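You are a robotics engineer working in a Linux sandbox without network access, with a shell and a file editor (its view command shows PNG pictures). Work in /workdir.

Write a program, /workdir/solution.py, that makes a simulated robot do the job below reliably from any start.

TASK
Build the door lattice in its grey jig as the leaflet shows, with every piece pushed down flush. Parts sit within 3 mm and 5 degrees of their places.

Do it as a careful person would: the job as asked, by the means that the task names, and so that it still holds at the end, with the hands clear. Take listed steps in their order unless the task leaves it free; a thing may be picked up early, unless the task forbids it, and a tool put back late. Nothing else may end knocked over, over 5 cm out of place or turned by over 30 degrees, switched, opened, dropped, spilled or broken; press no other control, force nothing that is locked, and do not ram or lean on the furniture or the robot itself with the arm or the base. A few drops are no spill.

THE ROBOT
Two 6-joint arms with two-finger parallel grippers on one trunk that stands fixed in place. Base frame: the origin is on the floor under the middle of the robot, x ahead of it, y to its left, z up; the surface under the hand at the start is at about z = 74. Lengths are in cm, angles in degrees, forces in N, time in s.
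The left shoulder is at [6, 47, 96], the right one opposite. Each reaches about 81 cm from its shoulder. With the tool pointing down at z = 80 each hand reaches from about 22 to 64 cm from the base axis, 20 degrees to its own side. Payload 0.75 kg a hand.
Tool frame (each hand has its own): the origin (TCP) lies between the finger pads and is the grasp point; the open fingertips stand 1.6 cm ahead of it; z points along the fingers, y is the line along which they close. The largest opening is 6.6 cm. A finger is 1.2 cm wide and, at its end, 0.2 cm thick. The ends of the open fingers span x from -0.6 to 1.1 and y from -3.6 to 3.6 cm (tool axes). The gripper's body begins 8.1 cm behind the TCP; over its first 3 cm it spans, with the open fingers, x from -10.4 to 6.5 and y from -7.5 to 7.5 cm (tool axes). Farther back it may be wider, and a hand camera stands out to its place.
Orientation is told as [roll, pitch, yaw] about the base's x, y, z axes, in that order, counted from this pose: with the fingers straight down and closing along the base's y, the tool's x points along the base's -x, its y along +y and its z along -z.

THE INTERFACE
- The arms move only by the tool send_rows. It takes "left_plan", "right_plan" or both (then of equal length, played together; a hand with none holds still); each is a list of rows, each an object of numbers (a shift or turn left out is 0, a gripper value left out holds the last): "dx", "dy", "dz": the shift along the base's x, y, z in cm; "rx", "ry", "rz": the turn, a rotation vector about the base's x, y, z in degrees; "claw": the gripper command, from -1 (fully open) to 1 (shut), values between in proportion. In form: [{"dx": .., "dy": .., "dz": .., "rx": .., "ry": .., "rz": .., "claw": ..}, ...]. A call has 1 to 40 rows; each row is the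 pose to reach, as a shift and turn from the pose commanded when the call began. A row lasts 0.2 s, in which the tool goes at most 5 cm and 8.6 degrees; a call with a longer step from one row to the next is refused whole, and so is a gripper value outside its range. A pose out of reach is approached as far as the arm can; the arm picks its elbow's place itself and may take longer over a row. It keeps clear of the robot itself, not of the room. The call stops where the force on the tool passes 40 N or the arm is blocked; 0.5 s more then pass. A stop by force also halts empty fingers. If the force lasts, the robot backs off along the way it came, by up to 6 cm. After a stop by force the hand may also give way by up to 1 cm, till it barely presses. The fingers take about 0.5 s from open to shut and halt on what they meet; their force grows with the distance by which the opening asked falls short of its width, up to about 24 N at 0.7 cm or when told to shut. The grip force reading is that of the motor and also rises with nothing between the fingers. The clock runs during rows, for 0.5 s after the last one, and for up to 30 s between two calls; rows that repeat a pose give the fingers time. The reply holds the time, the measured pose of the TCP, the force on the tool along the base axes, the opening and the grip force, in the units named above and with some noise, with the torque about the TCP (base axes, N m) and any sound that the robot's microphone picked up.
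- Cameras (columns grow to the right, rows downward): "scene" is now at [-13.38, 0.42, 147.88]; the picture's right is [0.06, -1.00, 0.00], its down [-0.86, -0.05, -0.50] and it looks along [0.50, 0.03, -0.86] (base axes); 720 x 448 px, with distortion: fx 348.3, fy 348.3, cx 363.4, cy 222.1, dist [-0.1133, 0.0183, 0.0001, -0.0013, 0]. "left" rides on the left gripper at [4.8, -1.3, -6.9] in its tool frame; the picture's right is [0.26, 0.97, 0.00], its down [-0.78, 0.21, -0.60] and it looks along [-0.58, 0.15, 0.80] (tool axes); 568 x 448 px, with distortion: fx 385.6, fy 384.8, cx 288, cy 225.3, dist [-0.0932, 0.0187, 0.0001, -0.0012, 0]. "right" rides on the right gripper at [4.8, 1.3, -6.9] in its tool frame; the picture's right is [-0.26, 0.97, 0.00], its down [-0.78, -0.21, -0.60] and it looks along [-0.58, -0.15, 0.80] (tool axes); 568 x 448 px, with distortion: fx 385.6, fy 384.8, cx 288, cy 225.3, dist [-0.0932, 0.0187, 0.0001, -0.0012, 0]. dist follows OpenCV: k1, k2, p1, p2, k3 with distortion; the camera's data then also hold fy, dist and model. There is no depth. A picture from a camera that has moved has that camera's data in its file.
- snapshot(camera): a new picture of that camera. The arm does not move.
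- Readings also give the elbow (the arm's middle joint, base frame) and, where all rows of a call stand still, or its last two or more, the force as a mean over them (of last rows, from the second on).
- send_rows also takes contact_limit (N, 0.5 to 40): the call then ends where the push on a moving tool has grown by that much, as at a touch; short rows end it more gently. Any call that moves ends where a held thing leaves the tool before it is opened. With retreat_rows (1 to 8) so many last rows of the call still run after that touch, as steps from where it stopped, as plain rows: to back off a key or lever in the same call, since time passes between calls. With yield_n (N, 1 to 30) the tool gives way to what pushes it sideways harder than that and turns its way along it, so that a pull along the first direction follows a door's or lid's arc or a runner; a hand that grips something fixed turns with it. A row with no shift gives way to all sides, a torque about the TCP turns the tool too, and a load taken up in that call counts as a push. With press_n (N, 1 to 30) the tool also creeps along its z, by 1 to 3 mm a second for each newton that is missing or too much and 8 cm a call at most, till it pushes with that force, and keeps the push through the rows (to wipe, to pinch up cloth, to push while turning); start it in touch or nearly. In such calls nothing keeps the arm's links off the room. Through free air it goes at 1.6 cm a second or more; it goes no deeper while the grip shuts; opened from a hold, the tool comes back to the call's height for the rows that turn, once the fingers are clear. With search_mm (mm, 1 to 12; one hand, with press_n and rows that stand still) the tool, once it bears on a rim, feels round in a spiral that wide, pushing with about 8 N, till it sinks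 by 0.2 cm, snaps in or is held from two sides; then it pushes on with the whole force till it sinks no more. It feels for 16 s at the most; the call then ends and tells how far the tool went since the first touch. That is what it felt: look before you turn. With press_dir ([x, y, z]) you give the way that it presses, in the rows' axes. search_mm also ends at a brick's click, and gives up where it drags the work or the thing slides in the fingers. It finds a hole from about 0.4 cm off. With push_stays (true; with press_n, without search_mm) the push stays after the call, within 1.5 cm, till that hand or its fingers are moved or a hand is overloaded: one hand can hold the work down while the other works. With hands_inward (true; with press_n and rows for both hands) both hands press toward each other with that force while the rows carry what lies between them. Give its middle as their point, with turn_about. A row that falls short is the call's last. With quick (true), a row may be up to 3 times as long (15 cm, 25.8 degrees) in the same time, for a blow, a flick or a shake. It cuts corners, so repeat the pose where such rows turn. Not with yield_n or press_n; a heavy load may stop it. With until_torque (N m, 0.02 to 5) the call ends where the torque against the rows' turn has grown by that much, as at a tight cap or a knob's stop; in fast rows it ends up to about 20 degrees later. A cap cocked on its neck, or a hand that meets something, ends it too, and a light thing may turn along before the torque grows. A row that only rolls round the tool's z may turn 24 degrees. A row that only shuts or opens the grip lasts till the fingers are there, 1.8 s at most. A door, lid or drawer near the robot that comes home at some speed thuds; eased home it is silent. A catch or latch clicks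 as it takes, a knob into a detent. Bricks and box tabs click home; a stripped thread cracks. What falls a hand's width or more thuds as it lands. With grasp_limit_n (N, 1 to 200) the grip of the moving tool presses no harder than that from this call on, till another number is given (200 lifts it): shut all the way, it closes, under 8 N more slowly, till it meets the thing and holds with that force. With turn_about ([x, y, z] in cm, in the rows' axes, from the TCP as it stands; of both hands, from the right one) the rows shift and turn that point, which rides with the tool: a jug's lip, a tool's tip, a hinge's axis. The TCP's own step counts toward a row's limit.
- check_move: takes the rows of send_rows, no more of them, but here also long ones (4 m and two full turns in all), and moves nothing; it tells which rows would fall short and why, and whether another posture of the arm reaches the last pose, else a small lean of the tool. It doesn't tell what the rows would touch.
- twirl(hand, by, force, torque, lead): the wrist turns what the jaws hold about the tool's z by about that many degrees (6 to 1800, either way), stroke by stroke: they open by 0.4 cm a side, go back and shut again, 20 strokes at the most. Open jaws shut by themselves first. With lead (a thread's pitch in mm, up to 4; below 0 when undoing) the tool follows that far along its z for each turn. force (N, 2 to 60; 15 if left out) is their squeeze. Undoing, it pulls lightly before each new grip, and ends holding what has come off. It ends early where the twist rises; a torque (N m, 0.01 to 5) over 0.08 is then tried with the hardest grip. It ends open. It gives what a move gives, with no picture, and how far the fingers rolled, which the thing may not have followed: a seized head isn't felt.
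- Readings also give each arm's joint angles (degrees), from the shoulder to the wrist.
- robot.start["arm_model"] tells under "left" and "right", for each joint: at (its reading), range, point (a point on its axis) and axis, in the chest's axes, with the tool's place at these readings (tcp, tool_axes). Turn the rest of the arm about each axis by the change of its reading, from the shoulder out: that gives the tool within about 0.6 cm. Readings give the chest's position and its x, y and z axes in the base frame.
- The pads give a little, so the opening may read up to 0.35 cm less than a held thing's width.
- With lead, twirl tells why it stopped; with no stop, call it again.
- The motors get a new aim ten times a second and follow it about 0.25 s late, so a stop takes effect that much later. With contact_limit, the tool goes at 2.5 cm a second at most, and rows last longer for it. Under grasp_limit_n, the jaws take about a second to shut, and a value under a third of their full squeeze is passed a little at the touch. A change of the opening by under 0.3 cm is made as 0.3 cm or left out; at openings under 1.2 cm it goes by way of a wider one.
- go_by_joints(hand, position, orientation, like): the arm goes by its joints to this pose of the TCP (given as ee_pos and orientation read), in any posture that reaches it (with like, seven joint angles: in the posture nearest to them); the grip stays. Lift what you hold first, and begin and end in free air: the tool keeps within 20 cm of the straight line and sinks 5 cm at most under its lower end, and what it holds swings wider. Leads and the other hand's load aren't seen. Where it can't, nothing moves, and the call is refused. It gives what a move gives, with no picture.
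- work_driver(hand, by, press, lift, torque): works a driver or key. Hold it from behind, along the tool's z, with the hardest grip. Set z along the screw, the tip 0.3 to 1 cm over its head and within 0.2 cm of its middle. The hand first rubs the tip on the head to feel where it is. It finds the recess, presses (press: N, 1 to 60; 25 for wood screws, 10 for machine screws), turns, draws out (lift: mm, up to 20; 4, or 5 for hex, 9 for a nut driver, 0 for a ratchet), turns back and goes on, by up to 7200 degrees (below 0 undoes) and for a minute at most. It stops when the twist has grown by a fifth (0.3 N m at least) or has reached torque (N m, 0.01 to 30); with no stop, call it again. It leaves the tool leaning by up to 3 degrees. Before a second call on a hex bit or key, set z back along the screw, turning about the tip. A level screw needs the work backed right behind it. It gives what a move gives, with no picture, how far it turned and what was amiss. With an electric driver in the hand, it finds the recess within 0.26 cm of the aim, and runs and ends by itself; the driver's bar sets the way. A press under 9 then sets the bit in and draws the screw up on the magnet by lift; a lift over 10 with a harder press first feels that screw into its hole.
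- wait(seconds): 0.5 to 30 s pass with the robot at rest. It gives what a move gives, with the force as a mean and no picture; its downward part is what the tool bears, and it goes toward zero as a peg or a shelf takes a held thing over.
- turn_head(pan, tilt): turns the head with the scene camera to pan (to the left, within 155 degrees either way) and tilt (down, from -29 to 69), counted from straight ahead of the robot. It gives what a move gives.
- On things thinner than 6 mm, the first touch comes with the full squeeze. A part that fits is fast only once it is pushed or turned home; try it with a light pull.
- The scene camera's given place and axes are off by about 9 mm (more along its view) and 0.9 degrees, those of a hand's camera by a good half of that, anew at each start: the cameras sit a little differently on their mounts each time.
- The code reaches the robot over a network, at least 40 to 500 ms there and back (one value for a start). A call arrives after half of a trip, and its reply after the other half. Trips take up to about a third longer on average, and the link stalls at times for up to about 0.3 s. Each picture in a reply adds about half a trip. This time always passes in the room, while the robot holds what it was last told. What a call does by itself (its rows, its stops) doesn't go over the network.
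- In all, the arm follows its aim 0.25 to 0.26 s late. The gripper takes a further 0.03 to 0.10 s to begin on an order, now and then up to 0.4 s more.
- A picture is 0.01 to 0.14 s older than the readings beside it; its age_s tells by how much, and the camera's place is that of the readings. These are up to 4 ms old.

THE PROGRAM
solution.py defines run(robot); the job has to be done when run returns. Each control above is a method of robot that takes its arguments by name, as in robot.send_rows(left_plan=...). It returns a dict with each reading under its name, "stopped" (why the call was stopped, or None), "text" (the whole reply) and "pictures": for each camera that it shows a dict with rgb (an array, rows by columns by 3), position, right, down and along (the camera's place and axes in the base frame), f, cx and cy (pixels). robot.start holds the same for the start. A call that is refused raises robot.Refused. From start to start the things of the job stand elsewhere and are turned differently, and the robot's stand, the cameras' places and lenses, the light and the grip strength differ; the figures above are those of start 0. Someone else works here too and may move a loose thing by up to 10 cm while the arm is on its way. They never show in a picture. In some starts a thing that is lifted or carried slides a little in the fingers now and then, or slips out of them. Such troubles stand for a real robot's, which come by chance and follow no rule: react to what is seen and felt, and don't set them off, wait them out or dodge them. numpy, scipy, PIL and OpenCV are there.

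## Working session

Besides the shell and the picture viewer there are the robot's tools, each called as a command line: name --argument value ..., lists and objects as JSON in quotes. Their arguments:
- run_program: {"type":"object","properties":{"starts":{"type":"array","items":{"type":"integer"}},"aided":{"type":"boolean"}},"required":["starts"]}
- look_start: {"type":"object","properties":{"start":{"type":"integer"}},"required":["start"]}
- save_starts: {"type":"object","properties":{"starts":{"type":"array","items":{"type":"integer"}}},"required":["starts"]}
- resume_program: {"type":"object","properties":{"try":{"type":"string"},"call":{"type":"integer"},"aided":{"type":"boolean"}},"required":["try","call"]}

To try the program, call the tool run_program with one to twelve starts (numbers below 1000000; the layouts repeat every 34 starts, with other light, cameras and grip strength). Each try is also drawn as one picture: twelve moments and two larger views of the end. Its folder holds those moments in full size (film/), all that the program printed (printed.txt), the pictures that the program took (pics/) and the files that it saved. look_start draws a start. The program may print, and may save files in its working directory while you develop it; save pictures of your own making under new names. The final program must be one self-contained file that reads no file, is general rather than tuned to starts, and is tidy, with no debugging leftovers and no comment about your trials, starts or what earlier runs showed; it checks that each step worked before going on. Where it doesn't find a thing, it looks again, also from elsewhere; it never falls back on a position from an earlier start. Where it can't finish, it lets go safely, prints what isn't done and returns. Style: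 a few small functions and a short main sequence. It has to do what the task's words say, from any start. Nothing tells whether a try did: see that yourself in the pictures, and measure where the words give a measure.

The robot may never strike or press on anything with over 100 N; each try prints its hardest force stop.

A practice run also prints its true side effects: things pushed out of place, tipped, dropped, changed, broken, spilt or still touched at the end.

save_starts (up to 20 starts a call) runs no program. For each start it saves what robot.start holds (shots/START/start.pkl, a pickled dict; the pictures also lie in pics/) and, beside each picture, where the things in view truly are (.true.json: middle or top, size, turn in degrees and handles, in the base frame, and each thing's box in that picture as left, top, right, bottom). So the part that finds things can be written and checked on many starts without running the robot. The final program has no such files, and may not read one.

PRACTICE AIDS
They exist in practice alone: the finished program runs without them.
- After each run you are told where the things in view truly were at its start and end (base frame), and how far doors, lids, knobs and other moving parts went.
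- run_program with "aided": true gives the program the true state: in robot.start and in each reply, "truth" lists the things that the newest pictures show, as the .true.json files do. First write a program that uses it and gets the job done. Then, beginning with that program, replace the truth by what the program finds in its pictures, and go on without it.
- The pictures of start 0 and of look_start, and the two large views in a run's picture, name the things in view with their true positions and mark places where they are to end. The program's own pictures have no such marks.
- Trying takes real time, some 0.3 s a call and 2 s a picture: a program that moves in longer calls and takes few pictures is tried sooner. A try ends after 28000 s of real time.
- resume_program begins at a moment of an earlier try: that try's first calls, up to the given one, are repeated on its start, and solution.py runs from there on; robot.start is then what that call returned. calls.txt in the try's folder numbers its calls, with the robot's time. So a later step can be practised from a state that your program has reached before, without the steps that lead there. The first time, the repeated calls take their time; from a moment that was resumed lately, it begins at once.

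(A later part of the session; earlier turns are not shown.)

```bash
cd /workdir && ls -la . src dev runs && cat src/10_geom.py src/20_vision.py
```

```text
.:
total 72
drwxr-xr-x 10 agent agent  4096 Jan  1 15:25 .
drwxr-xr-x 22 root  root   4096 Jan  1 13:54 ..
drwxr-xr-x  2 agent agent  4096 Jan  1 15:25 __pycache__
drwxr-xr-x  2 agent agent  4096 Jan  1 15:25 dev
drwxr-xr-x  2 agent agent  4096 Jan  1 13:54 pics
drwxr-xr-x 11 agent agent  4096 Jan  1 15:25 runs
drwxr-xr-x 22 agent agent  4096 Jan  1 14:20 shots
-rw-r--r--  1 agent agent 30640 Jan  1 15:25 solution.py
drwxr-xr-x  2 agent agent  4096 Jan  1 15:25 src
drwxr-xr-x  3 agent agent  4096 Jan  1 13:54 start0
drwxr-xr-x  2 agent agent  4096 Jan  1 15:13 tmp

dev:
total 96
drwxr-xr-x  2 agent agent 4096 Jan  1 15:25 .
drwxr-xr-x 10 agent agent 4096 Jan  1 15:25 ..
-rw-r--r--  1 agent agent  584 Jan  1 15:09 an1.py
-rw-r--r--  1 agent agent  976 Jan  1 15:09 an2.py
-rw-r--r--  1 agent agent  543 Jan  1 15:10 an3.py
-rw-r--r--  1 agent agent 3506 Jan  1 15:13 an4.py
-rw-r--r--  1 agent agent 1701 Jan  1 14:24 base0.py
-rw-r--r--  1 agent agent 3061 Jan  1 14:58 base1.py
-rw-r--r--  1 agent agent 1230 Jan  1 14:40 cam.py
-rw-r--r--  1 agent agent 1233 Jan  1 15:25 e1.py
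-rw-r--r--  1 agent agent 5763 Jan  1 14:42 edge.py
-rw-r--r--  1 agent agent 2863 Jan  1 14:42 fit1.py
-rw-r--r--  1 agent agent 1016 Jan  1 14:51 fit2.py
-rw-r--r--  1 agent agent 4359 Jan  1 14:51 fit3.py
-rw-r--r--  1 agent agent 1435 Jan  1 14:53 fit4.py
-rw-r--r--  1 agent agent 1790 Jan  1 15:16 fit5.py
-rw-r--r--  1 agent agent  785 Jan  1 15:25 hook.py
-rw-r--r--  1 agent agent 1673 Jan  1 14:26 kin.py
-rwxr-xr-x  1 agent agent  107 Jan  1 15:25 mk.sh
-rw-r--r--  1 agent agent  760 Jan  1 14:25 mont.py
-rw-r--r--  1 agent agent  624 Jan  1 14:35 showlog.py
-rw-r--r--  1 agent agent  952 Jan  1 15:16 util.py

runs:
total 44
drwxr-xr-x 11 agent agent 4096 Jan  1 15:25 .
drwxr-xr-x 10 agent agent 4096 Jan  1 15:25 ..
drwxr-xr-x  3 agent agent 4096 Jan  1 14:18 001_start0
drwxr-xr-x  4 agent agent 4096 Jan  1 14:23 003_start0
drwxr-xr-x  4 agent agent 4096 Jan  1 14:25 004_start0
drwxr-xr-x  4 agent agent 4096 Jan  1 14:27 005_start0
drwxr-xr-x  4 agent agent 4096 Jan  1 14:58 006_start0
drwxr-xr-x  4 agent agent 4096 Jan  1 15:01 007_start0
drwxr-xr-x  4 agent agent 4096 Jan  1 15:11 008_start0
drwxr-xr-x  4 agent agent 4096 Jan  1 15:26 009_start0
drwxr-xr-x  4 agent agent 4096 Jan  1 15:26 009_start1

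src:
total 40
drwxr-xr-x  2 agent agent  4096 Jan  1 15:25 .
drwxr-xr-x 10 agent agent  4096 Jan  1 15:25 ..
-rw-r--r--  1 agent agent  7085 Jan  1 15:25 10_geom.py
-rw-r--r--  1 agent agent 11727 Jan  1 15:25 20_vision.py
-rw-r--r--  1 agent agent  8028 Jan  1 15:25 30_arm.py
-rw-r--r--  1 agent agent  1782 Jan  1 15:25 40_survey.py
"""Builds the door lattice in its jig.

Lengths are in cm and angles in degrees. Poses are 4 x 4 matrices in the jig's frame: its origin
is the middle of the jig at the height of the rim, x points away from the robot and y to its left.
"""
import cv2
import numpy as np
from scipy.optimize import least_squares
from scipy.spatial.transform import Rotation

inv, norm = np.linalg.inv, np.linalg.norm


class Trouble(Exception):
    """A step did not work out."""


# ------------------------------------------------------------------------------------ poses

def pose(x=0.0, y=0.0, z=0.0, rx=0.0, ry=0.0, rz=0.0):
    """A shift and a turn, the turn given as a rotation vector."""
    T = np.eye(4)
    T[:3, :3] = cv2.Rodrigues(np.radians([rx, ry, rz]).astype(float))[0]
    T[:3, 3] = x, y, z
    return T


def frame(axes, origin):
    T = np.eye(4)
    T[:3, :3] = Rotation.from_matrix(axes).as_matrix()
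    T[:3, 3] = origin
    return T


def six(T):
    """The six numbers from which pose() makes T."""
    return np.r_[T[:3, 3], Rotation.from_matrix(T[:3, :3]).as_rotvec(degrees=True)]


def change(A, B):
    """The shift and the turn from A to B, along the outer axes."""
    return np.r_[B[:3, 3] - A[:3, 3], six(B @ inv(A))[3:]]


def changed(A, step):
    B = pose(0, 0, 0, *step[3:]) @ A
    B[:3, 3] = A[:3, 3] + step[:3]
    return B


def carry(T, points):
    return np.asarray(points, float) @ T[:3, :3].T + T[:3, 3]


def raised(T, height):
    return pose(z=height) @ T


def unit(v):
    return v / np.maximum(norm(v, axis=-1, keepdims=True), 1e-9)


def heading(v):
    return np.degrees(np.arctan2(v[1], v[0]))


# ------------------------------------------------------------------------------------ shapes

COLOUR = {'jig': (205, 215, 220), 'mat': (100, 125, 165), 'tray': (200, 170, 125),
          'dark': (135, 85, 70), 'light': (255, 240, 205), 'strip': (220, 140, 90),
          'ring': (165, 60, 50), 'robot': (20, 20, 20)}
HEIGHT = 1.6
FLOOR, TABLE, GROOVE = -0.9, -2.1, -1.8
INNER, OUTER, CELL = 3.3, 10.2, 6.6
WIDTH = {'dark': 1.2, 'light': 0.6, 'strip': 0.5, 'ring': 5.0}
LENGTH = {'dark': 23.6, 'light': 23.6, 'strip': 8.37, 'ring': 5.0}
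PLAY = 0.04
TIP = np.array([0.25, 0.0, 1.6])


def ring_of(outline, z):
    return np.c_[outline, np.full(len(outline), z)]


def oblong(x0, x1, y0, y1):
    return np.array([[x0, y0], [x1, y0], [x1, y1], [x0, y1]], float)


def prism(outline, z0, z1, turn=0):
    return carry(pose(rz=turn), [ring_of(outline, z0), ring_of(outline, z1)])


def box(x0, x1, y0, y1, z0, z1, turn=0):
    return prism(oblong(x0, x1, y0, y1), z0, z1, turn)


class Shape:
    """Convex blocks of one colour, each given by the corners of its two end faces."""

    def __init__(self, colour, blocks):
        self.colour = np.array(COLOUR[colour], float)
        self.blocks = blocks
        self.planes, edges = [], []
        for low, high in blocks:
            low_next, high_next = np.roll(low, -1, 0), np.roll(high, -1, 0)
            ends = [np.cross(face[1] - face[0], face[2] - face[1]) for face in (low, high)]
            normals = unit(np.r_[np.cross(high_next - low, high - low_next), ends])
            points = np.r_[(low + high_next) / 2, low[:1], high[:1]]
            normals *= np.sign(((points - np.r_[low, high].mean(0)) * normals).sum(1))[:, None]
            self.planes.append((normals, (normals * points).sum(1)))
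            edges += [*zip(low, low_next), *zip(high, high_next), *zip(low, high)]
        self.edges = np.array(edges)


def lap_cuts():
    """Where the laps of a bar, and the pockets of the jig, begin and end."""
    half = [OUTER + 0.6 + PLAY, OUTER - 0.6 - PLAY, INNER + 0.3 + PLAY, INNER - 0.3 - PLAY]
    return [-c for c in half] + half[::-1]


def jig_shape():
    cuts = lap_cuts()
    blocks = [box(-13.2, 13.2, -13.2, 13.2, TABLE, FLOOR)]
    for turn in (0, 90, 180, 270):
        blocks += [box(11.86, 13.2, -13.2, 13.2, TABLE, 0, turn),
                   box(cuts[7], 13.2, cuts[7], 13.2, TABLE, 0, turn)]
        blocks += [box(10.88, 12, cuts[i], cuts[i + 1], FLOOR, 0, turn) for i in (1, 3, 5)]
    return Shape('jig', blocks)


def lap_level(laps_up):
    return (-HEIGHT / 2, 0) if laps_up else (0, HEIGHT / 2)


def bar_shape(kind, laps_up):
    w, end = WIDTH[kind] / 2, LENGTH[kind] / 2
    cuts = [-end, *lap_cuts(), end]
    return Shape(kind, [box(-end, end, -w, w, *lap_level(laps_up))] +
                 [box(cuts[i], cuts[i + 1], -w, w, -HEIGHT / 2, HEIGHT / 2) for i in range(0, 10, 2)])


def strip_shape(laps_up):
    w, end = WIDTH['strip'] / 2, LENGTH['strip'] / 2
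    half = [[w + PLAY, -w], [end - w, -w], [end, 0], [end - w, w], [w + PLAY, w]]
    return Shape('strip', [box(-1, 1, -w, w, *lap_level(laps_up))] +
                 [prism(half, -HEIGHT / 2, HEIGHT / 2, turn) for turn in (0, 180)])


def ring_shape(out=WIDTH['ring'] / 2, wall=0.6, flats=5.92):
    cut, hole = flats / 2 ** 0.5 - out, out - wall
    mitre = (cut + out) / 2
    side = [[hole, -hole], [mitre, -mitre], [out, -cut], [out, cut], [mitre, mitre], [hole, hole]]
    return Shape('ring', [prism(side, -HEIGHT / 2, HEIGHT / 2, turn) for turn in (0, 90, 180, 270)])


def finger_shape(margin=0.0, f=(-0.25, 0.75, 0.0, 0.12, -2.25, 1.78, 0.42, 2.2)):
    """The finger on the tool's +y side, as it stands when shut."""
    grow = margin * np.array([-1, 1, -1, 1])
    tip = ring_of(oblong(*np.array(f[:4]) + grow), TIP[2] + margin)
    waist = ring_of(oblong(*np.array(f[4:]) + grow), -3)
    root = ring_of(oblong(*np.array([-3.2, 2.85, 0.55, 2.9]) + grow), -4.4)
    return Shape('robot', [(tip, waist), (waist, root), box(-3.2, 2.85, 0.55, 2.9, -8, -4.4)])


TRAYS = [(-13.2, 12.2, 16.03, 43.43), (-12.77, 9.37, -29.5, -16.47)]
BENCH = [(jig_shape(), np.eye(4)),
         (Shape('tray', [box(*tray, TABLE, -1.4) for tray in TRAYS]), np.eye(4)),
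         (Shape('mat', [box(-200, 200, -200, 200, TABLE - 1, TABLE)]), np.eye(4))]
FINGER, FINGER_SHADE = finger_shape(), finger_shape(0.08)
PALM = Shape('robot', [box(-2.7, 2.7, -7.7, 7.7, -11.3, -8), box(-3, 3, -3, 3, -23, -11),
                       box(-10.6, -3, -2.5, 2.5, -16.5, -10.3), box(2.7, 6.7, -2.5, 2.5, -9.3, -5.9)])


class Piece:
    """A piece of the lattice: x runs along it, z up, and its origin is its middle."""

    def __init__(self, name, kind, laps_up, at):
        self.name, self.kind, self.laps_up, self.at = name, kind, laps_up, at
        self.width, self.length = WIDTH[kind], LENGTH[kind]
        self.shape = (ring_shape() if kind == 'ring' else
                      strip_shape(laps_up) if kind == 'strip' else bar_shape(kind, laps_up))


def tray_pieces():
    """The bars and strips, each in its groove."""
    z = GROOVE + HEIGHT / 2
    bars = [Piece(f'bar {i + 1}', 'dark' if i % 4 in (0, 3) else 'light', i < 4, pose(-0.5, y, z))
            for i, y in enumerate((17.5, 21.03, 24.3, 27.83, 31.62, 35.15, 38.42, 41.96))]
    strips = [Piece(f'strip {i + 1}', 'strip', i < 4, pose(-7.7 if i < 4 else 4.3, -17.6 - 3.595 * (i % 4), z))
              for i in range(8)]
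    return bars + strips


# ------------------------------------------------------------------------------------ seeing

class View:
    """A picture, with the pose that the robot reads for its camera and the pose found for it."""

    def __init__(self, picture):
        self.rgb = picture['rgb']
        self.image = cv2.GaussianBlur(self.rgb.astype(np.float32), (0, 0), 0.7)
        self.focus = np.array([picture['f'], picture.get('fy', picture['f'])], float)
        self.centre = np.array([picture['cx'], picture['cy']], float)
        self.dist = np.array(picture.get('dist', np.zeros(5)), float)
        self.read = frame(np.c_[picture['right'], picture['down'], picture['along']], picture['position'])
        self.at = self.read
        self.shades = []

    def pixels(self, points):
        """Pixels of points that are given in the camera's frame."""
        depth = np.maximum(points[..., 2], 1e-2)
        x, y = points[..., 0] / depth, points[..., 1] / depth
        k1, k2, p1, p2, _ = self.dist
        r2 = np.minimum(x * x + y * y, 2.5)
        radial = 1 + r2 * (k1 + k2 * r2)
        return np.stack([x * radial + 2 * p1 * x * y + p2 * (r2 + 2 * x * x),
                         y * radial + 2 * p2 * x * y + p1 * (r2 + 2 * y * y)], -1) * self.focus + self.centre

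    def from_above(self, xs, ys, z):
        """The picture as it falls on a level grid; black where the camera does not see it."""
        x, y = np.meshgrid(xs, ys, indexing='ij')
        uv = self.pixels(carry(inv(self.at), np.stack([x, y, np.full_like(x, z)], -1))).astype(np.float32)
        return cv2.remap(self.image, uv, None, cv2.INTER_LINEAR)


def lookup(image, uv):
    return cv2.remap(image, uv.astype(np.float32), None, cv2.INTER_LINEAR, borderMode=cv2.BORDER_REPLICATE)


def cast(things, camera, rays):
    """For rays (x, y, 1) in the camera's frame: the depth, the expected colour and the thing they meet."""
    depth, colour, owner = np.full(len(rays), 1e4), np.zeros((len(rays), 3)), np.full(len(rays), -1)
    for index, (shape, at) in enumerate(things):
        local = inv(camera) @ at
        eye = inv(local)[:3, 3]
        for block, (normals, offsets) in zip(shape.blocks, shape.planes):
            corners = carry(local, block).reshape(-1, 3)
            near = np.arange(len(rays) if corners[:, 2].max() > 0 else 0)
            if corners[:, 2].min() > 0.1:
                flat = corners[:, :2] / corners[:, 2:]
                (x0, y0), (x1, y1) = flat.min(0), flat.max(0)
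                near = np.flatnonzero((rays[:, 0] > x0) & (rays[:, 0] < x1) & (rays[:, 1] > y0) & (rays[:, 1] < y1))
            if not len(near):
                continue
            slope = rays[near] @ local[:3, :3] @ normals.T + 1e-12
            reach = (offsets - normals @ eye) / slope
            entry = np.where(slope < 0, reach, -1e9)
            enter, leave = entry.max(1), np.where(slope > 0, reach, 1e9).min(1)
            hit = (enter > 0) & (enter < leave) & (enter < depth[near])
            light = 0.5 + 0.5 * np.clip(normals @ at[2, :3], -0.5, 1)
            depth[near[hit]], owner[near[hit]] = enter[hit], index
            colour[near[hit]] = shape.colour * light[entry.argmax(1)[hit], None]
    return depth, colour, owner


def edge_points(view, shape, at, spacing):
    """Points along the edges of a shape that fall inside the picture, and the edges' directions."""
    local = inv(view.at) @ at
    start, run = shape.edges[:, 0], shape.edges[:, 1] - shape.edges[:, 0]
    distance = np.maximum(norm(carry(local, start + run / 2), axis=1), 8)
    counts = np.clip(np.round(norm(run, axis=1) / distance * view.focus[0] / spacing), 1, 150).astype(int)
    counts[norm(run, axis=1) > 80] = 0
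    edge = np.repeat(np.arange(len(run)), counts)
    share = (np.arange(len(edge)) - np.repeat(np.cumsum(counts) - counts, counts) + 0.5) / counts[edge]
    points = start[edge] + run[edge] * share[:, None]
    seen = carry(local, points)
    uv = view.pixels(seen)
    inside = ((seen[:, 2] > 1) & (norm(seen[:, :2], axis=1) < 1.4 * seen[:, 2]) &
              (uv > 4).all(1) & (uv < np.array(view.rgb.shape[1::-1]) - 5).all(1))
    return points[inside], seen[inside], unit(run[edge[inside]]) @ local[:3, :3].T


class Outline:
    """The points on the edges of things that should show in a view, and the colour step across each."""

    def __init__(self, view, things, wanted=None, spacing=5.0):
        wanted = range(len(things)) if wanted is None else wanted
        parts = [edge_points(view, *things[i], spacing) for i in wanted]
        owner = np.repeat(wanted, [len(part[0]) for part in parts])
        points, seen, along = (np.concatenate(column) for column in zip(*parts))
        across = np.cross(unit(seen), along)
        side = unit(across) * norm(seen, axis=1, keepdims=True) / view.focus[0]
        rays = np.concatenate([seen + step * side for step in (-2, -0.05, 0.05, 2)])
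        depth, colour, met = cast(things + view.shades, view.at, rays / rays[:, 2:])
        depth, colour, met = depth.reshape(4, -1), colour.reshape(4, -1, 3), met.reshape(4, -1)
        front = np.where(depth[1] < depth[2], met[1], met[2])
        good = ((np.abs(np.minimum(depth[1], depth[2]) - seen[:, 2]) < 0.04) & (front == owner) &
                (met < len(things)).all(0) & (norm(across, axis=1) > 0.15) &
                (norm(colour[2] - colour[1], axis=1) > 25) &
                (norm(colour[0] - colour[1], axis=1) + norm(colour[3] - colour[2], axis=1) < 1))
        self.view, self.owner, self.points = view, owner[good], points[good]
        self.step = unit(colour[2] - colour[1])[good]
        self.uv = view.pixels(seen[good])
        tangent = unit(view.pixels(seen[good] + 0.01 * along[good]) - self.uv)
        normal = tangent[:, ::-1] * [1, -1]
        self.normal = normal * np.sign(((view.pixels(seen[good] + side[good]) - self.uv) * normal).sum(1))[:, None]
        self.world = np.zeros_like(self.points)
        for i in wanted:
            self.world[self.owner == i] = carry(things[i][1], self.points[self.owner == i])

    def match(self, reach):
        """Looks across each point, up to reach pixels, for the expected colour step."""
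        self.found, self.weight = self.uv, np.zeros(len(self.uv))
        if not len(self.uv):
            return self
        offsets = np.arange(-reach - 1, reach + 1.01, 0.5)
        line = self.uv[:, None] + offsets[:, None] * self.normal[:, None]
        tangent = (self.normal[:, ::-1] * [1, -1])[:, None]
        profile = sum(lookup(self.view.image, line + k * tangent) for k in (-1, 0, 1)) / 3
        rise = ((profile[:, 2:] - profile[:, :-2]) * self.step[:, None]).sum(2)
        offsets = offsets[1:-1]
        best = (rise * np.exp(-0.5 * (offsets / (reach + 0.5)) ** 2))[:, 1:-1].argmax(1) + 1
        before, peak, after = (rise[np.arange(len(rise)), best + k] for k in (-1, 0, 1))
        fine = 0.5 * (before - after) / np.minimum(before - 2 * peak + after, -1e-6)
        self.found = self.uv + (offsets[best] + 0.5 * np.clip(fine, -1, 1))[:, None] * self.normal
        self.weight = np.where((peak > 6) & (np.abs(fine) < 1), np.minimum(peak / 25, 1), 0)
        return self

    def misses(self, seen):
        """By how many pixels points in the camera's frame miss the edges that were found."""
        return ((self.view.pixels(seen) - self.found) * self.normal).sum(1)

    def hits(self):
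        return (self.weight > 0) & (np.abs(((self.uv - self.found) * self.normal).sum(1)) < 1.0)

    def contrast(self, uv, blur):
        """How well the picture bears out the colour steps, for many sets of pixels at once."""
        image = cv2.GaussianBlur(self.view.image, (0, 0), blur)
        gap = 1.2 * blur * self.normal
        rise = ((lookup(image, uv + gap) - lookup(image, uv - gap)) * self.step).sum(-1)
        return np.tanh(rise / 50).sum(-1)


def scatter(points, steps):
    """Copies of the points, each copy moved by one row of steps."""
    turns = Rotation.from_rotvec(steps[:, 3:], degrees=True).as_matrix()
    return points @ turns.transpose(0, 2, 1) + steps[:, None, :3]


def evolve(score, spread, rounds=6, crowd=1500):
    """The step of six numbers that scores best, by random search in a narrowing cloud."""
    random = np.random.default_rng(0)
    spread = np.array(spread, float)
    steps = random.normal(size=(crowd, 6)) * spread
    steps[0] = 0
    for k in range(rounds):
        elite = steps[np.argsort(-score(steps, 0.7 ** k))[:crowd // 40]]
        steps = np.r_[elite, np.repeat(elite, 19, 0) + random.normal(size=(19 * len(elite), 6)) * spread * 0.3 * 0.62 ** k]
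    return elite[0]


def search_camera(view, things, spread, blur=6.0):
    """Moves the view's camera, from far off, to where the things fit the picture best."""
    outline = Outline(view, things, spacing=18)
    seen = carry(inv(view.at), outline.world)
    step = evolve(lambda steps, k: outline.contrast(view.pixels(scatter(seen, steps)), max(blur * k, 1)), spread)
    view.at = view.at @ inv(pose(*step))


def solve(residuals, spread, so_far, scale):
    """Robust Gauss-Newton steps, with each unknown held near -so_far by its spread."""
    x = np.zeros(len(spread))
    r = residuals(x)
    J = np.stack([(residuals(x + 1e-3 * e) - r) / 1e-3 for e in np.eye(len(x))], 1)
    hold = (0.5 / spread) ** 2
    for _ in range(8):
        weight = 1 / (1 + ((r + J @ x) / scale) ** 2)
        x = -np.linalg.solve(J.T @ (J * weight[:, None]) + np.diag(hold), J.T @ (weight * r) + hold * so_far)
    return x


def fit_camera(view, things, spread=(0.1,) * 3 + (0.2,) * 3, reaches=(4, 2)):
    """Refines the view's camera on the edges of the things; gives the share of them that it finds."""
    so_far = np.zeros(6)
    for reach in reaches:
        outline = Outline(view, things).match(reach)
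        seen = carry(inv(view.at), outline.world)
        step = solve(lambda x: outline.weight * outline.misses(carry(pose(*x), seen)),
                     np.array(spread), so_far, max(reach / 5, 0.4))
        view.at, so_far = view.at @ inv(pose(*step)), so_far + step
    hits = (outline.weight > 0) & (np.abs(outline.misses(carry(pose(*step), seen))) < 0.7)
    return hits.sum() / max(len(hits), 100)


def search_shape(views, things, shape, at, spread, blur=0.25):
    """The pose, within about spread of the given one, at which a shape fits the pictures best."""
    outlines = [Outline(view, things + [(shape, at)], [len(things)], spacing=8) for view in views]
    outlines = [outline for outline in outlines if len(outline.uv)]

    def score(steps, k):
        total = -0.5 * ((steps / spread) ** 2).sum(1)
        for o in outlines:
            local = inv(o.view.at) @ at
            size = o.view.focus[0] / max(norm(local[:3, 3]), 8)
            total += o.contrast(o.view.pixels(carry(local, scatter(o.points, steps))), max(blur * size * k, 0.8))
        return total

    return at @ pose(*evolve(score, spread))


def fit_shape(views, things, shape, at, spread=(0.3,) * 3 + (3.0,) * 3, reaches=(6, 3, 2)):
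    """Refines the pose of a shape on its edges; gives it with the share of them that it finds."""
    so_far = np.zeros(6)
    for reach in reaches:
        outlines = [Outline(view, things + [(shape, at)], [len(things)], 3).match(reach) for view in views]

        def misses(x):
            return np.concatenate([o.misses(carry(inv(o.view.at) @ at @ pose(*x), o.points)) for o in outlines])

        weight = np.concatenate([o.weight for o in outlines])
        step = solve(lambda x: weight * misses(x), np.array(spread), so_far, max(reach / 5, 0.5))
        hits = (weight > 0) & (np.abs(misses(step)) < 1.0)
        at, so_far = at @ pose(*step), so_far + step
    return at, hits.sum() / max(len(hits), 40)
```

```bash
cd /workdir && cat src/30_arm.py src/40_survey.py dev/hook.py dev/mk.sh dev/util.py dev/e1.py
```

```text
# ------------------------------------------------------------------------------------ the arms

DOWN = np.diag([-1.0, 1.0, -1.0, 1.0])
UPPER_ARM, FOREARM, HAND = (5.955, 0, 30), 30.0, 19.98
FULL_OPENING = 6.6
ROW_KEYS = ('dx', 'dy', 'dz', 'rx', 'ry', 'rz')
MODEL_SPREAD = np.r_[[2.5] * 6, 0.03, 0.15, [0.5] * 2, [2.0] * 3, 0.15, 0.15, [0.15] * 3, [0.4] * 3]


def links(q):
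    """Elbow, wrist and tool, seen from the shoulder, for the six joint angles."""
    elbow = pose(rz=q[0]) @ pose(ry=q[1]) @ pose(*UPPER_ARM, ry=q[2])
    wrist = elbow @ pose(z=FOREARM, rz=q[3])
    return elbow, wrist, wrist @ pose(ry=q[4]) @ pose(z=HAND, rz=q[5])


def joint_angles(tool):
    """The joint angles for a tool pose seen from the shoulder; the arm is stretched if it is too far."""
    wrist = tool[:3, 3] - HAND * tool[:3, 2]
    upper, crank = norm(UPPER_ARM), np.arctan2(UPPER_ARM[0], UPPER_ARM[2])
    bend = np.arccos(np.clip((wrist @ wrist - upper ** 2 - FOREARM ** 2) / (2 * upper * FOREARM), -1, 1))
    tilt = np.arctan2(norm(wrist[:2]), wrist[2]) - np.arctan2(FOREARM * np.sin(bend), upper + FOREARM * np.cos(bend))
    waist, shoulder, elbow = heading(wrist), np.degrees(tilt - crank), np.degrees(bend + crank)
    M = inv(pose(rz=waist) @ pose(ry=shoulder + elbow)) @ tool
    return np.array([waist, shoulder, elbow, heading(M[:2, 2]), np.degrees(np.arccos(np.clip(M[2, 2], -1, 1))),
                     heading((-M[2, 0], M[2, 1]))])


def slack(q):
    """How many degrees the arm stays inside the range in which it moves well."""
    return min(70 - q[1], (q[2] - 14) / 2, 170 - q[2], 170 - abs(q[3]), q[4] - 8, 120 - q[4], 172 - abs(q[5]))


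def sag(q, softness):
    """How far shoulder, elbow and wrist give under the arm's own weight."""
    elbow, wrist, tool = links(q)
    hand = tool[:3, 3] - 9 * tool[:3, 2]
    out = pose(rz=q[0])[:3, 0]
    weight = np.cross(hand - wrist[:3, 3], (0, 0, -0.07))
    loads = (0.14 * wrist[:3, 3] @ out - 8, 0.11 * (wrist - elbow)[:3, 3] @ out - 3.3,
             weight @ wrist[:3, 2], weight @ wrist[:3, 1])
    return np.r_[0, softness * loads, 0]


def hand_shapes(tool, opening, finger=FINGER_SHADE):
    return [(finger, tool @ pose(y=opening / 2)), (finger, tool @ pose(y=-opening / 2) @ np.diag([1, -1, 1, 1]))]


def claw(opening):
    return float(np.clip(1 - 2 * opening / FULL_OPENING, -1, 1))


class Arm:
    """One arm. Its joint readings are off, so it learns from its camera where its hand truly is."""

    def __init__(self, robot, side):
        self.robot, self.side, self.sign = robot, side, 1 if side == 'left' else -1
        start = robot.start
        self.shoulder = np.add(start['chest position'], start['arm_model'][side]['point'][1]).round()
        self.note(start)
        self.aim = self.q.copy()
        self.given_camera = inv(self.read_tool(self.q)) @ View(start['pictures'][side]).read
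        self.camera = self.given_camera
        self.model, self.sightings = np.zeros(len(MODEL_SPREAD)), []
        self.jig, self.local = np.eye(4), np.zeros(6)
        self.lead = np.array([[-0.25, -1.1, -0.3, -0.15, -0.3, -0.42], [0.25, 0.3, 0.2, 0.15, 0.3, 0.42]])

    def note(self, reply):
        self.reply = reply
        axes = Rotation.from_euler('xyz', reply[f'{self.side}_orientation'], degrees=True).as_matrix()
        self.q = joint_angles(frame(axes, reply[f'{self.side}_ee_pos'] - self.shoulder) @ DOWN)
        self.opening = reply[f'{self.side}_grip_width']

    def read_tool(self, q):
        return pose(*self.shoulder) @ links(q)[2]

    def mount(self, model):
        """The shoulder in the jig's frame."""
        return inv(self.jig) @ pose(*self.shoulder + model[10:13], *model[13:15])

    def modelled_tool(self, q, model):
        return self.mount(model) @ links(q + model[:6] + sag(q, model[6:10]))[2] @ pose(*model[15:])

    def tool(self, q=None):
        """Where the tool truly is, now or at other joint readings."""
        return changed(self.modelled_tool(self.q if q is None else q, self.model), self.local)

    def joints(self, tool):
        """The joint readings at which the tool truly has this pose."""
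        model = self.model
        q = joint_angles(inv(self.mount(model)) @ changed(tool, -self.local) @ inv(pose(*model[15:]))) - model[:6]
        return q - sag(q, model[6:10])

    def tip(self):
        return carry(self.tool(), TIP)

    def learn(self):
        """Fits the arm's errors to all that its camera has seen."""
        def residuals(model):
            return np.concatenate([change(self.modelled_tool(q, model), tool) / ([0.03] * 3 + [0.08] * 3)
                                   for q, tool in self.sightings] + [model / MODEL_SPREAD])

        self.model = least_squares(residuals, self.model, loss='soft_l1', f_scale=2, x_scale=MODEL_SPREAD, max_nfev=12).x
        self.local = np.zeros(6)

    def snapshot(self):
        """A new picture of the hand's camera, placed where the arm believes it is."""
        view = View(self.robot.snapshot(camera=self.side)['pictures'][self.side])
        self.q = joint_angles(pose(*-self.shoulder) @ view.read @ inv(self.given_camera))
        view.at = self.tool() @ self.camera
        view.shades = hand_shapes(self.tool(), self.opening)
        return view

    def send(self, aims, opening=None, **options):
        """Plays rows of joint aims, and takes note of where the arm got to."""
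        for first in range(0, len(aims), 40):
            rows = aims[first:first + 40]
            start = self.read_tool(self.aim)
            plan = [dict(zip(ROW_KEYS, change(start, self.read_tool(q)).tolist())) for q in rows]
            if opening is not None:
                plan[0]['claw'] = claw(opening)
            reply = self.robot.send_rows(**{f'{self.side}_plan': plan}, **options)
            self.note(reply)
            self.aim = np.array(self.q if reply['stopped'] else rows[-1])
            if reply['stopped']:
                return reply['stopped']
        return None

    def jump(self, tool):
        """Goes by the joints through free air; after it the aim is known exactly."""
        q = self.joints(tool)
        goal = self.read_tool(q)
        angles = Rotation.from_matrix((goal @ DOWN)[:3, :3]).as_euler('xyz', degrees=True)
        self.note(self.robot.go_by_joints(hand=self.side, position=goal[:3, 3].tolist(), orientation=angles.tolist()))
        self.aim = q

    def in_reach(self, tool):
        """The pose, drawn toward the shoulder as far as it must be."""
        inward = unit((self.mount(self.model) - tool)[:3, 3] * [1, 1, 0])
        for _ in range(60):
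            if slack(self.joints(tool)) > 1:
                break
            tool = pose(*0.25 * inward) @ tool
        return tool

    def path(self, start, goal, pace, fit=True):
        """Joint readings along the straight way of the fingertips, at about pace cm a row."""
        start, goal = start @ pose(*TIP), goal @ pose(*TIP)
        step = change(start, goal)
        count = int(np.ceil(max(norm(step[:3]) / pace, norm(step[3:]) / min(6, 4 * pace), 1)))
        poses = [changed(start, step * k / count) @ pose(*-TIP) for k in range(1, count + 1)]
        return [self.joints(self.in_reach(tool) if fit else tool) for tool in poses]

    def led(self, way):
        """Aims that run ahead of the joint readings in a way by as much as friction holds each joint back."""
        aims, lead, last = [], self.aim - self.q, self.q
        for q in way:
            lead = np.clip(lead + 4 * (q - last), *self.lead)
            aims.append(np.minimum(q + lead, [175, 69.9, 178, 175, 126, 175]))
            last = q
        return aims

    def move(self, *tools, pace=2.5, opening=None, fit=True, **options):
        way, start = [], self.tool()
        for tool in tools:
            way += self.path(start, tool, pace, fit)
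            start = tool
        return self.send(self.led(way), opening, **options)

    def grip(self, opening, rows=3, **options):
        return self.send([self.aim] * rows, opening, **options)


# ------------------------------------------------------------------------------------ finding the bench

def hand_pose(tip, yaw=0.0, lean=0.0, cross=0.0):
    """The tool with its fingertips at tip, turned by yaw, leaning ahead by lean and to its left by cross."""
    return pose(*tip, rz=yaw) @ pose(rx=cross) @ pose(ry=-lean) @ DOWN @ pose(*-TIP)


def find_jig(view, things):
    """The jig's pose in the base frame, from a picture of the scene camera; None if it does not show."""
    grid, table = 0.25, 74.0
    xs, ys = np.arange(15, 105, grid), np.arange(-70, 75, grid)
    top = view.from_above(xs, ys, table + 1.5)
    brightness = top.sum(2) + 1
    wood = np.clip(12 * (top[..., 0] - top[..., 2]) / brightness, -1, 1) * (brightness > 150)
    offsets = np.stack(np.meshgrid(np.arange(-24, 24, grid), np.arange(-36, 50, grid), [0], indexing='ij'), -1)[:, :, 0]
    best = []
    for yaw in np.arange(-15, 15.1, 1.5):
        x, y, _ = np.moveaxis(carry(pose(rz=-yaw), offsets), -1, 0)
        pattern = sum(weight * ((x > x0 - m) & (x < x1 + m) & (y > y0 - m) & (y < y1 + m))
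                      for x0, x1, y0, y1 in TRAYS for weight, m in ((2, 0), (-1, 2.5)))
        _, score, _, (column, row) = cv2.minMaxLoc(cv2.matchTemplate(wood, pattern.astype(np.float32), cv2.TM_CCORR))
        best.append((score, xs[row] + 24, ys[column] + 36, yaw))
    _, x, y, yaw = max(best)
    view.at = inv(pose(x, y, table - TABLE, rz=yaw)) @ view.read
    search_camera(view, things, [1, 1, 1.5, 0.3, 0.3, 1], blur=3)
    if fit_camera(view, things, (2,) * 6, (3, 2, 2)) < 0.5:
        return None
    jig = six(view.read @ inv(view.at))
    sight = jig[:3] - view.read[:3, 3]
    return pose(*view.read[:3, 3] + sight * (table - TABLE - view.read[2, 3]) / sight[2], rz=jig[5])


import pickle, time
LOG, MOV = [], []
class Spy:
    def __init__(s, robot): s.robot, s.start, s.Refused, s.n = robot, robot.start, robot.Refused, 0
    def __getattr__(s, name):
        def call(**kw):
            r = getattr(s.robot, name)(**kw); s.n += 1
            if name == 'snapshot': LOG.append(dict(cam=kw['camera'], pic=r['pictures'][kw['camera']], n=s.n))
            else: MOV.append(dict(name=name, kw=kw, n=s.n, r={k: v for k, v in r.items() if k != 'pictures'}))
            if r.get('stopped'): print('   STOP', s.n, r['stopped'])
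            return r
        return call
np.set_printoptions(precision=2, suppress=True, linewidth=220)
KEEP = {}
def run(robot):
    try: main(Spy(robot))
    finally: pickle.dump((LOG, MOV, KEEP, robot.start), open('log.pkl', 'wb'))
#!/bin/bash
cd /workdir; cat src/[1-8]*.py dev/hook.py $1 > solution.py; python3 -m py_compile solution.py
import glob,pickle,sys,time
for f in sorted(glob.glob('/workdir/src/[1-8]*.py')): exec(compile(open(f).read(),f,'exec'))
sys.path.insert(0,'/workdir/dev')
from mont import mont
np.set_printoptions(precision=2,suppress=True,linewidth=220)
def rundir(n=None):
    return sorted(glob.glob('/workdir/runs/*_*'),key=lambda s:int(s.split('/')[-1].split('_')[0]))[-1] if n in (None,'-') else glob.glob(f'/workdir/runs/{int(n):03d}_*')[0]
def overlay(view,things,wanted=None,scale=2,flip=True,reach=2,text=''):
    o=Outline(view,things,wanted,4).match(reach); im=cv2.resize(view.rgb[:,:,::-1],None,fx=scale,fy=scale,interpolation=cv2.INTER_CUBIC)
    for p,h,w in zip(o.uv,o.hits(),o.weight):
        cv2.circle(im,tuple(np.round(((p+.5)*scale-.5)*8).astype(int)),8,(255,0,0) if w==0 else (0,200,0) if h else (0,0,255),-1,cv2.LINE_AA,3)
    im=np.ascontiguousarray(im[::-1,::-1]) if flip else im
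    cv2.putText(im,text,(5,25),0,0.7,(0,255,255),2); return im
def main(robot):
    arms = [Arm(robot, s) for s in ('left', 'right')]
    things = BENCH + [(p.shape, p.at) for p in tray_pieces()]
    for a in arms:
        a.jump(hand_pose((36, 38 * a.sign, 96), -20 * a.sign)); print(a.reply['text']); print(a.q - a.aim)
    robot.turn_head(pan=0, tilt=48)
    jig = find_jig(View(robot.snapshot(camera='scene')['pictures']['scene']), things); print(six(jig))
    for a in arms:
        a.jig = jig; s = a.sign; KEEP[a.side] = []
        a.move(hand_pose((-8, 8 * s, 14), -35 * s, 10)); print(a.q - a.aim)
        for o in (6.6, 5, 3.3, 2, 1.2, .5, 0):
            a.grip(o, 4); v = a.snapshot(); KEEP[a.side].append((len(LOG) - 1, a.opening, a.q)); print(o, a.opening)
        a.grip(6.6)
        for tip, yaw, lean, cross in [((-8, 4 * s, 8), -10 * s, 15, -10 * s), ((2, 8 * s, 6), -40 * s, 35, 0), ((-2, 10 * s, 6), -90 * s, 25, 15 * s), ((-5, 22 * s, 8), 0, 30, 0), ((-6, 24 * s, 6), 0, 0, 0), ((-3, 20 * s, 8), -70 * s, 0, 0)]:
            goal = hand_pose(tip, yaw, lean, cross); a.move(goal); print(a.joints(goal), a.q - a.aim, change(goal, a.tool()))
            v = a.snapshot(); KEEP[a.side].append((len(LOG) - 1, a.opening, a.q))
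        a.move(hand_pose((-20, 38 * s, 18), -20 * s))
```

View /workdir/start0/pics/000_scene.png

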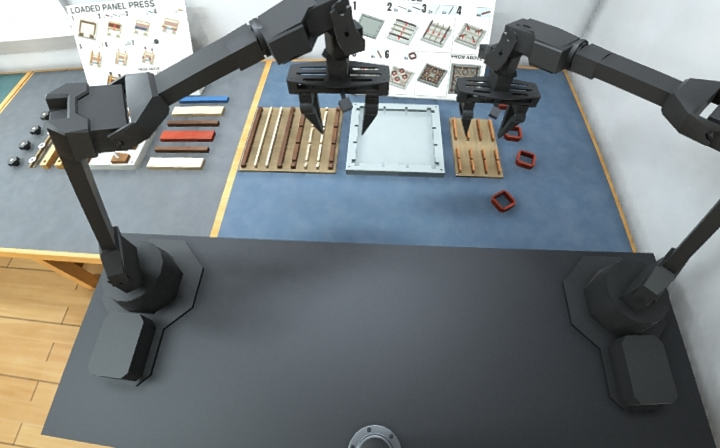

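```bash
cd /workdir && ls runs/009_start0 runs/009_start0/pics | head -80; cat runs/009_start0/printed.txt; cat dev/mont.py
```

```text
runs/009_start0:
calls.txt
film
film.png
log.pkl
pics
printed.txt
solution.py

runs/009_start0/pics:
000_left.json
000_left.png
000_right.json
000_right.png
000_scene.json
000_scene.png
005_scene.json
005_scene.png
009_left.json
009_left.png
011_left.json
011_left.png
013_left.json
013_left.png
016_left.json
016_left.png
018_left.json
018_left.png
021_left.json
021_left.png
023_left.json
023_left.png
027_left.json
027_left.png
029_left.json
029_left.png
032_left.json
032_left.png
034_left.json
034_left.png
037_left.json
037_left.png
040_left.json
040_left.png
045_right.json
045_right.png
047_right.json
047_right.png
050_right.json
050_right.png
052_right.json
052_right.png
054_right.json
054_right.png
057_right.json
057_right.png
059_right.json
059_right.png
063_right.json
063_right.png
065_right.json
065_right.png
068_right.json
068_right.png
070_right.json
070_right.png
073_right.json
073_right.png
076_right.json
076_right.png
clock: 2.0
left_ee_pos: [36.22, 37.85, 96.94]
left_orientation: [0.0, 1.1, -19.7]
left_wrist_force: [6.8, -3.7, 1.6]
left_torque: [0.1, 0.05, 0.12]
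left_grip_width: 6.6
left_finger_force: 0.2
left_joint angles: [16.9, -4.6, 0.0, 113.0, -0.1, 72.8, -2.8]
left_elbow: [9.41, 45.98, 126.41]
right_ee_pos: [36.84, -19.55, 98.73]
right_orientation: [-0.7, 0.8, 0.2]
right_wrist_force: [2.4, 1.9, 1.7]
right_torque: [-0.08, 0.04, -0.04]
right_grip_width: 6.6
right_finger_force: 0.0
right_joint angles: [41.7, 12.2, 0.0, 88.1, 0.0, 80.8, 41.4]
right_elbow: [15.09, -38.89, 124.09]
chest position: [-0.01, 0.01, 96.01]
chest axes: [[1.0, 0.0, 0.0], [0.0, 1.0, 0.0], [0.0, 0.0, 1.0]]
head pan, tilt: [3.3, 59.8]
[-0.15  1.09  0.11  0.06 -0.11 -0.47]
clock: 3.6
left_ee_pos: [36.17, 37.87, 96.93]
left_orientation: [0.0, 1.3, -19.9]
left_wrist_force: [4.6, -2.6, 0.3]
left_torque: [0.02, -0.09, 0.07]
left_grip_width: 6.6
left_finger_force: 0.1
left_joint angles: [16.9, -4.7, 0.0, 113.1, -0.1, 72.9, -3.0]
left_elbow: [9.41, 45.98, 126.41]
right_ee_pos: [36.21, -37.84, 97.0]
right_orientation: [0.1, 1.1, 20.0]
right_wrist_force: [6.8, 2.5, 0.8]
right_torque: [-0.09, 0.03, -0.07]
right_grip_width: 6.6
right_finger_force: 0.0
right_joint angles: [16.8, -4.7, 0.0, 113.0, 0.0, 72.8, -3.2]
right_elbow: [9.29, -46.01, 126.41]
chest position: [-0.01, 0.01, 96.01]
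chest axes: [[1.0, 0.0, 0.0], [0.0, 1.0, 0.0], [0.0, 0.0, 1.0]]
head pan, tilt: [3.3, 59.8]
[0.12 1.05 0.04 0.04 0.01 0.11]
[57.83 -4.92 76.1   0.    0.   -0.13]
[ 0.09  0.93  1.16 -0.05 -0.24 -0.37]
6.6 6.6
5 5.0
3.3 3.3
2 2.01
1.2 1.21
0.5 0.59
0 0.0
[-47.89  57.84  36.43   1.6   67.83 -39.45] [ 0.23  1.65  0.86 -0.08 -0.21  0.46] [-0.27  0.31 -1.64  1.14  0.93 -0.08]
[-39.01  56.54  48.24  -0.99  40.23   1.67] [-0.13  0.65  0.18  0.25  0.47 -0.24] [-0.23  0.4  -1.43  1.09  1.04 -0.06]
[-36.4   51.01  56.76 -16.1   46.74  65.5 ] [-0.37  2.39  0.27  0.46 -0.   -0.61] [-0.56  0.31 -1.8   1.38  1.57 -0.13]
[-39.46  32.52  87.89  29.9   39.48 -59.29] [ 0.38  1.94  0.28 -0.39 -0.4   0.63] [-0.29  0.32 -1.09  0.7   1.1   0.02]
[-31.17  44.95  63.2   -0.    71.85 -31.04] [-0.14  0.31  1.38 -0.02 -0.34 -0.08] [-0.56  0.39 -1.1   0.7   1.5  -0.18]
[-33.29  57.98  34.27  -0.    87.75  36.84] [ 0.36  0.34  1.5  -0.05 -0.24 -0.25] [-0.48  0.36 -1.27  0.87  1.7  -0.05]
[-0.15  0.32  1.37  0.03  0.02  0.65]
6.6 6.6
5 5.0
3.3 3.3
2 2.01
1.2 1.21
0.5 0.59
0 0.0
[40.62 39.29 71.72  0.87 51.04 31.63] [-0.23  0.62 -0.15  0.13  0.48 -0.33] [-0.2  -0.16 -0.98 -0.74  0.88 -0.06]
[ 30.57  43.51  73.74  11.17  28.56 -17.48] [ 0.15  0.61  0.86 -0.9   0.14  1.08] [-0.28 -0.45 -1.35 -0.96  1.02 -0.33]
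[ 27.43  40.02  77.92  24.48  39.95 -81.61] [ 0.37  2.15  0.52 -0.3   0.    0.6 ] [-0.65 -0.19 -1.44 -0.89  1.71  0.14]
[ 29.06  23.74 103.49 -29.82  29.36  52.36] [-0.21  1.7   0.07  0.08 -0.03 -0.32] [-0.3  -0.19 -0.7  -0.61  0.9  -0.11]
[21.46 36.01 79.86  0.   64.14 21.59] [ 0.18  0.15  1.53 -0.13 -0.59  0.41] [-0.65 -0.31 -0.96 -0.5   1.3  -0.06]
[ 24.55  43.11  62.65  -0.    74.23 -45.32] [-0.22  0.55  1.12 -0.23 -0.07  0.46] [-0.6  -0.27 -1.2  -0.87  1.7   0.02]
import sys, cv2, numpy as np
def mont(ims, cols, out, rot=False, scale=1):
    ims=[cv2.imread(i) if isinstance(i,str) else i for i in ims]
    if rot: ims=[i[::-1,::-1] for i in ims]
    h=max(i.shape[0] for i in ims); w=max(i.shape[1] for i in ims)
    ims=[cv2.copyMakeBorder(np.ascontiguousarray(i),0,h-i.shape[0],0,w-i.shape[1],cv2.BORDER_CONSTANT) for i in ims]
    while len(ims)%cols: ims.append(np.zeros_like(ims[0]))
    m=np.vstack([np.hstack(ims[i:i+cols]) for i in range(0,len(ims),cols)])
    if scale!=1: m=cv2.resize(m,None,fx=scale,fy=scale,interpolation=cv2.INTER_CUBIC if scale>1 else cv2.INTER_AREA)
    cv2.imwrite(out,m)
if __name__=='__main__':
    mont(sys.argv[5:], int(sys.argv[2]), sys.argv[1], sys.argv[3]=='1', float(sys.argv[4]))
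```

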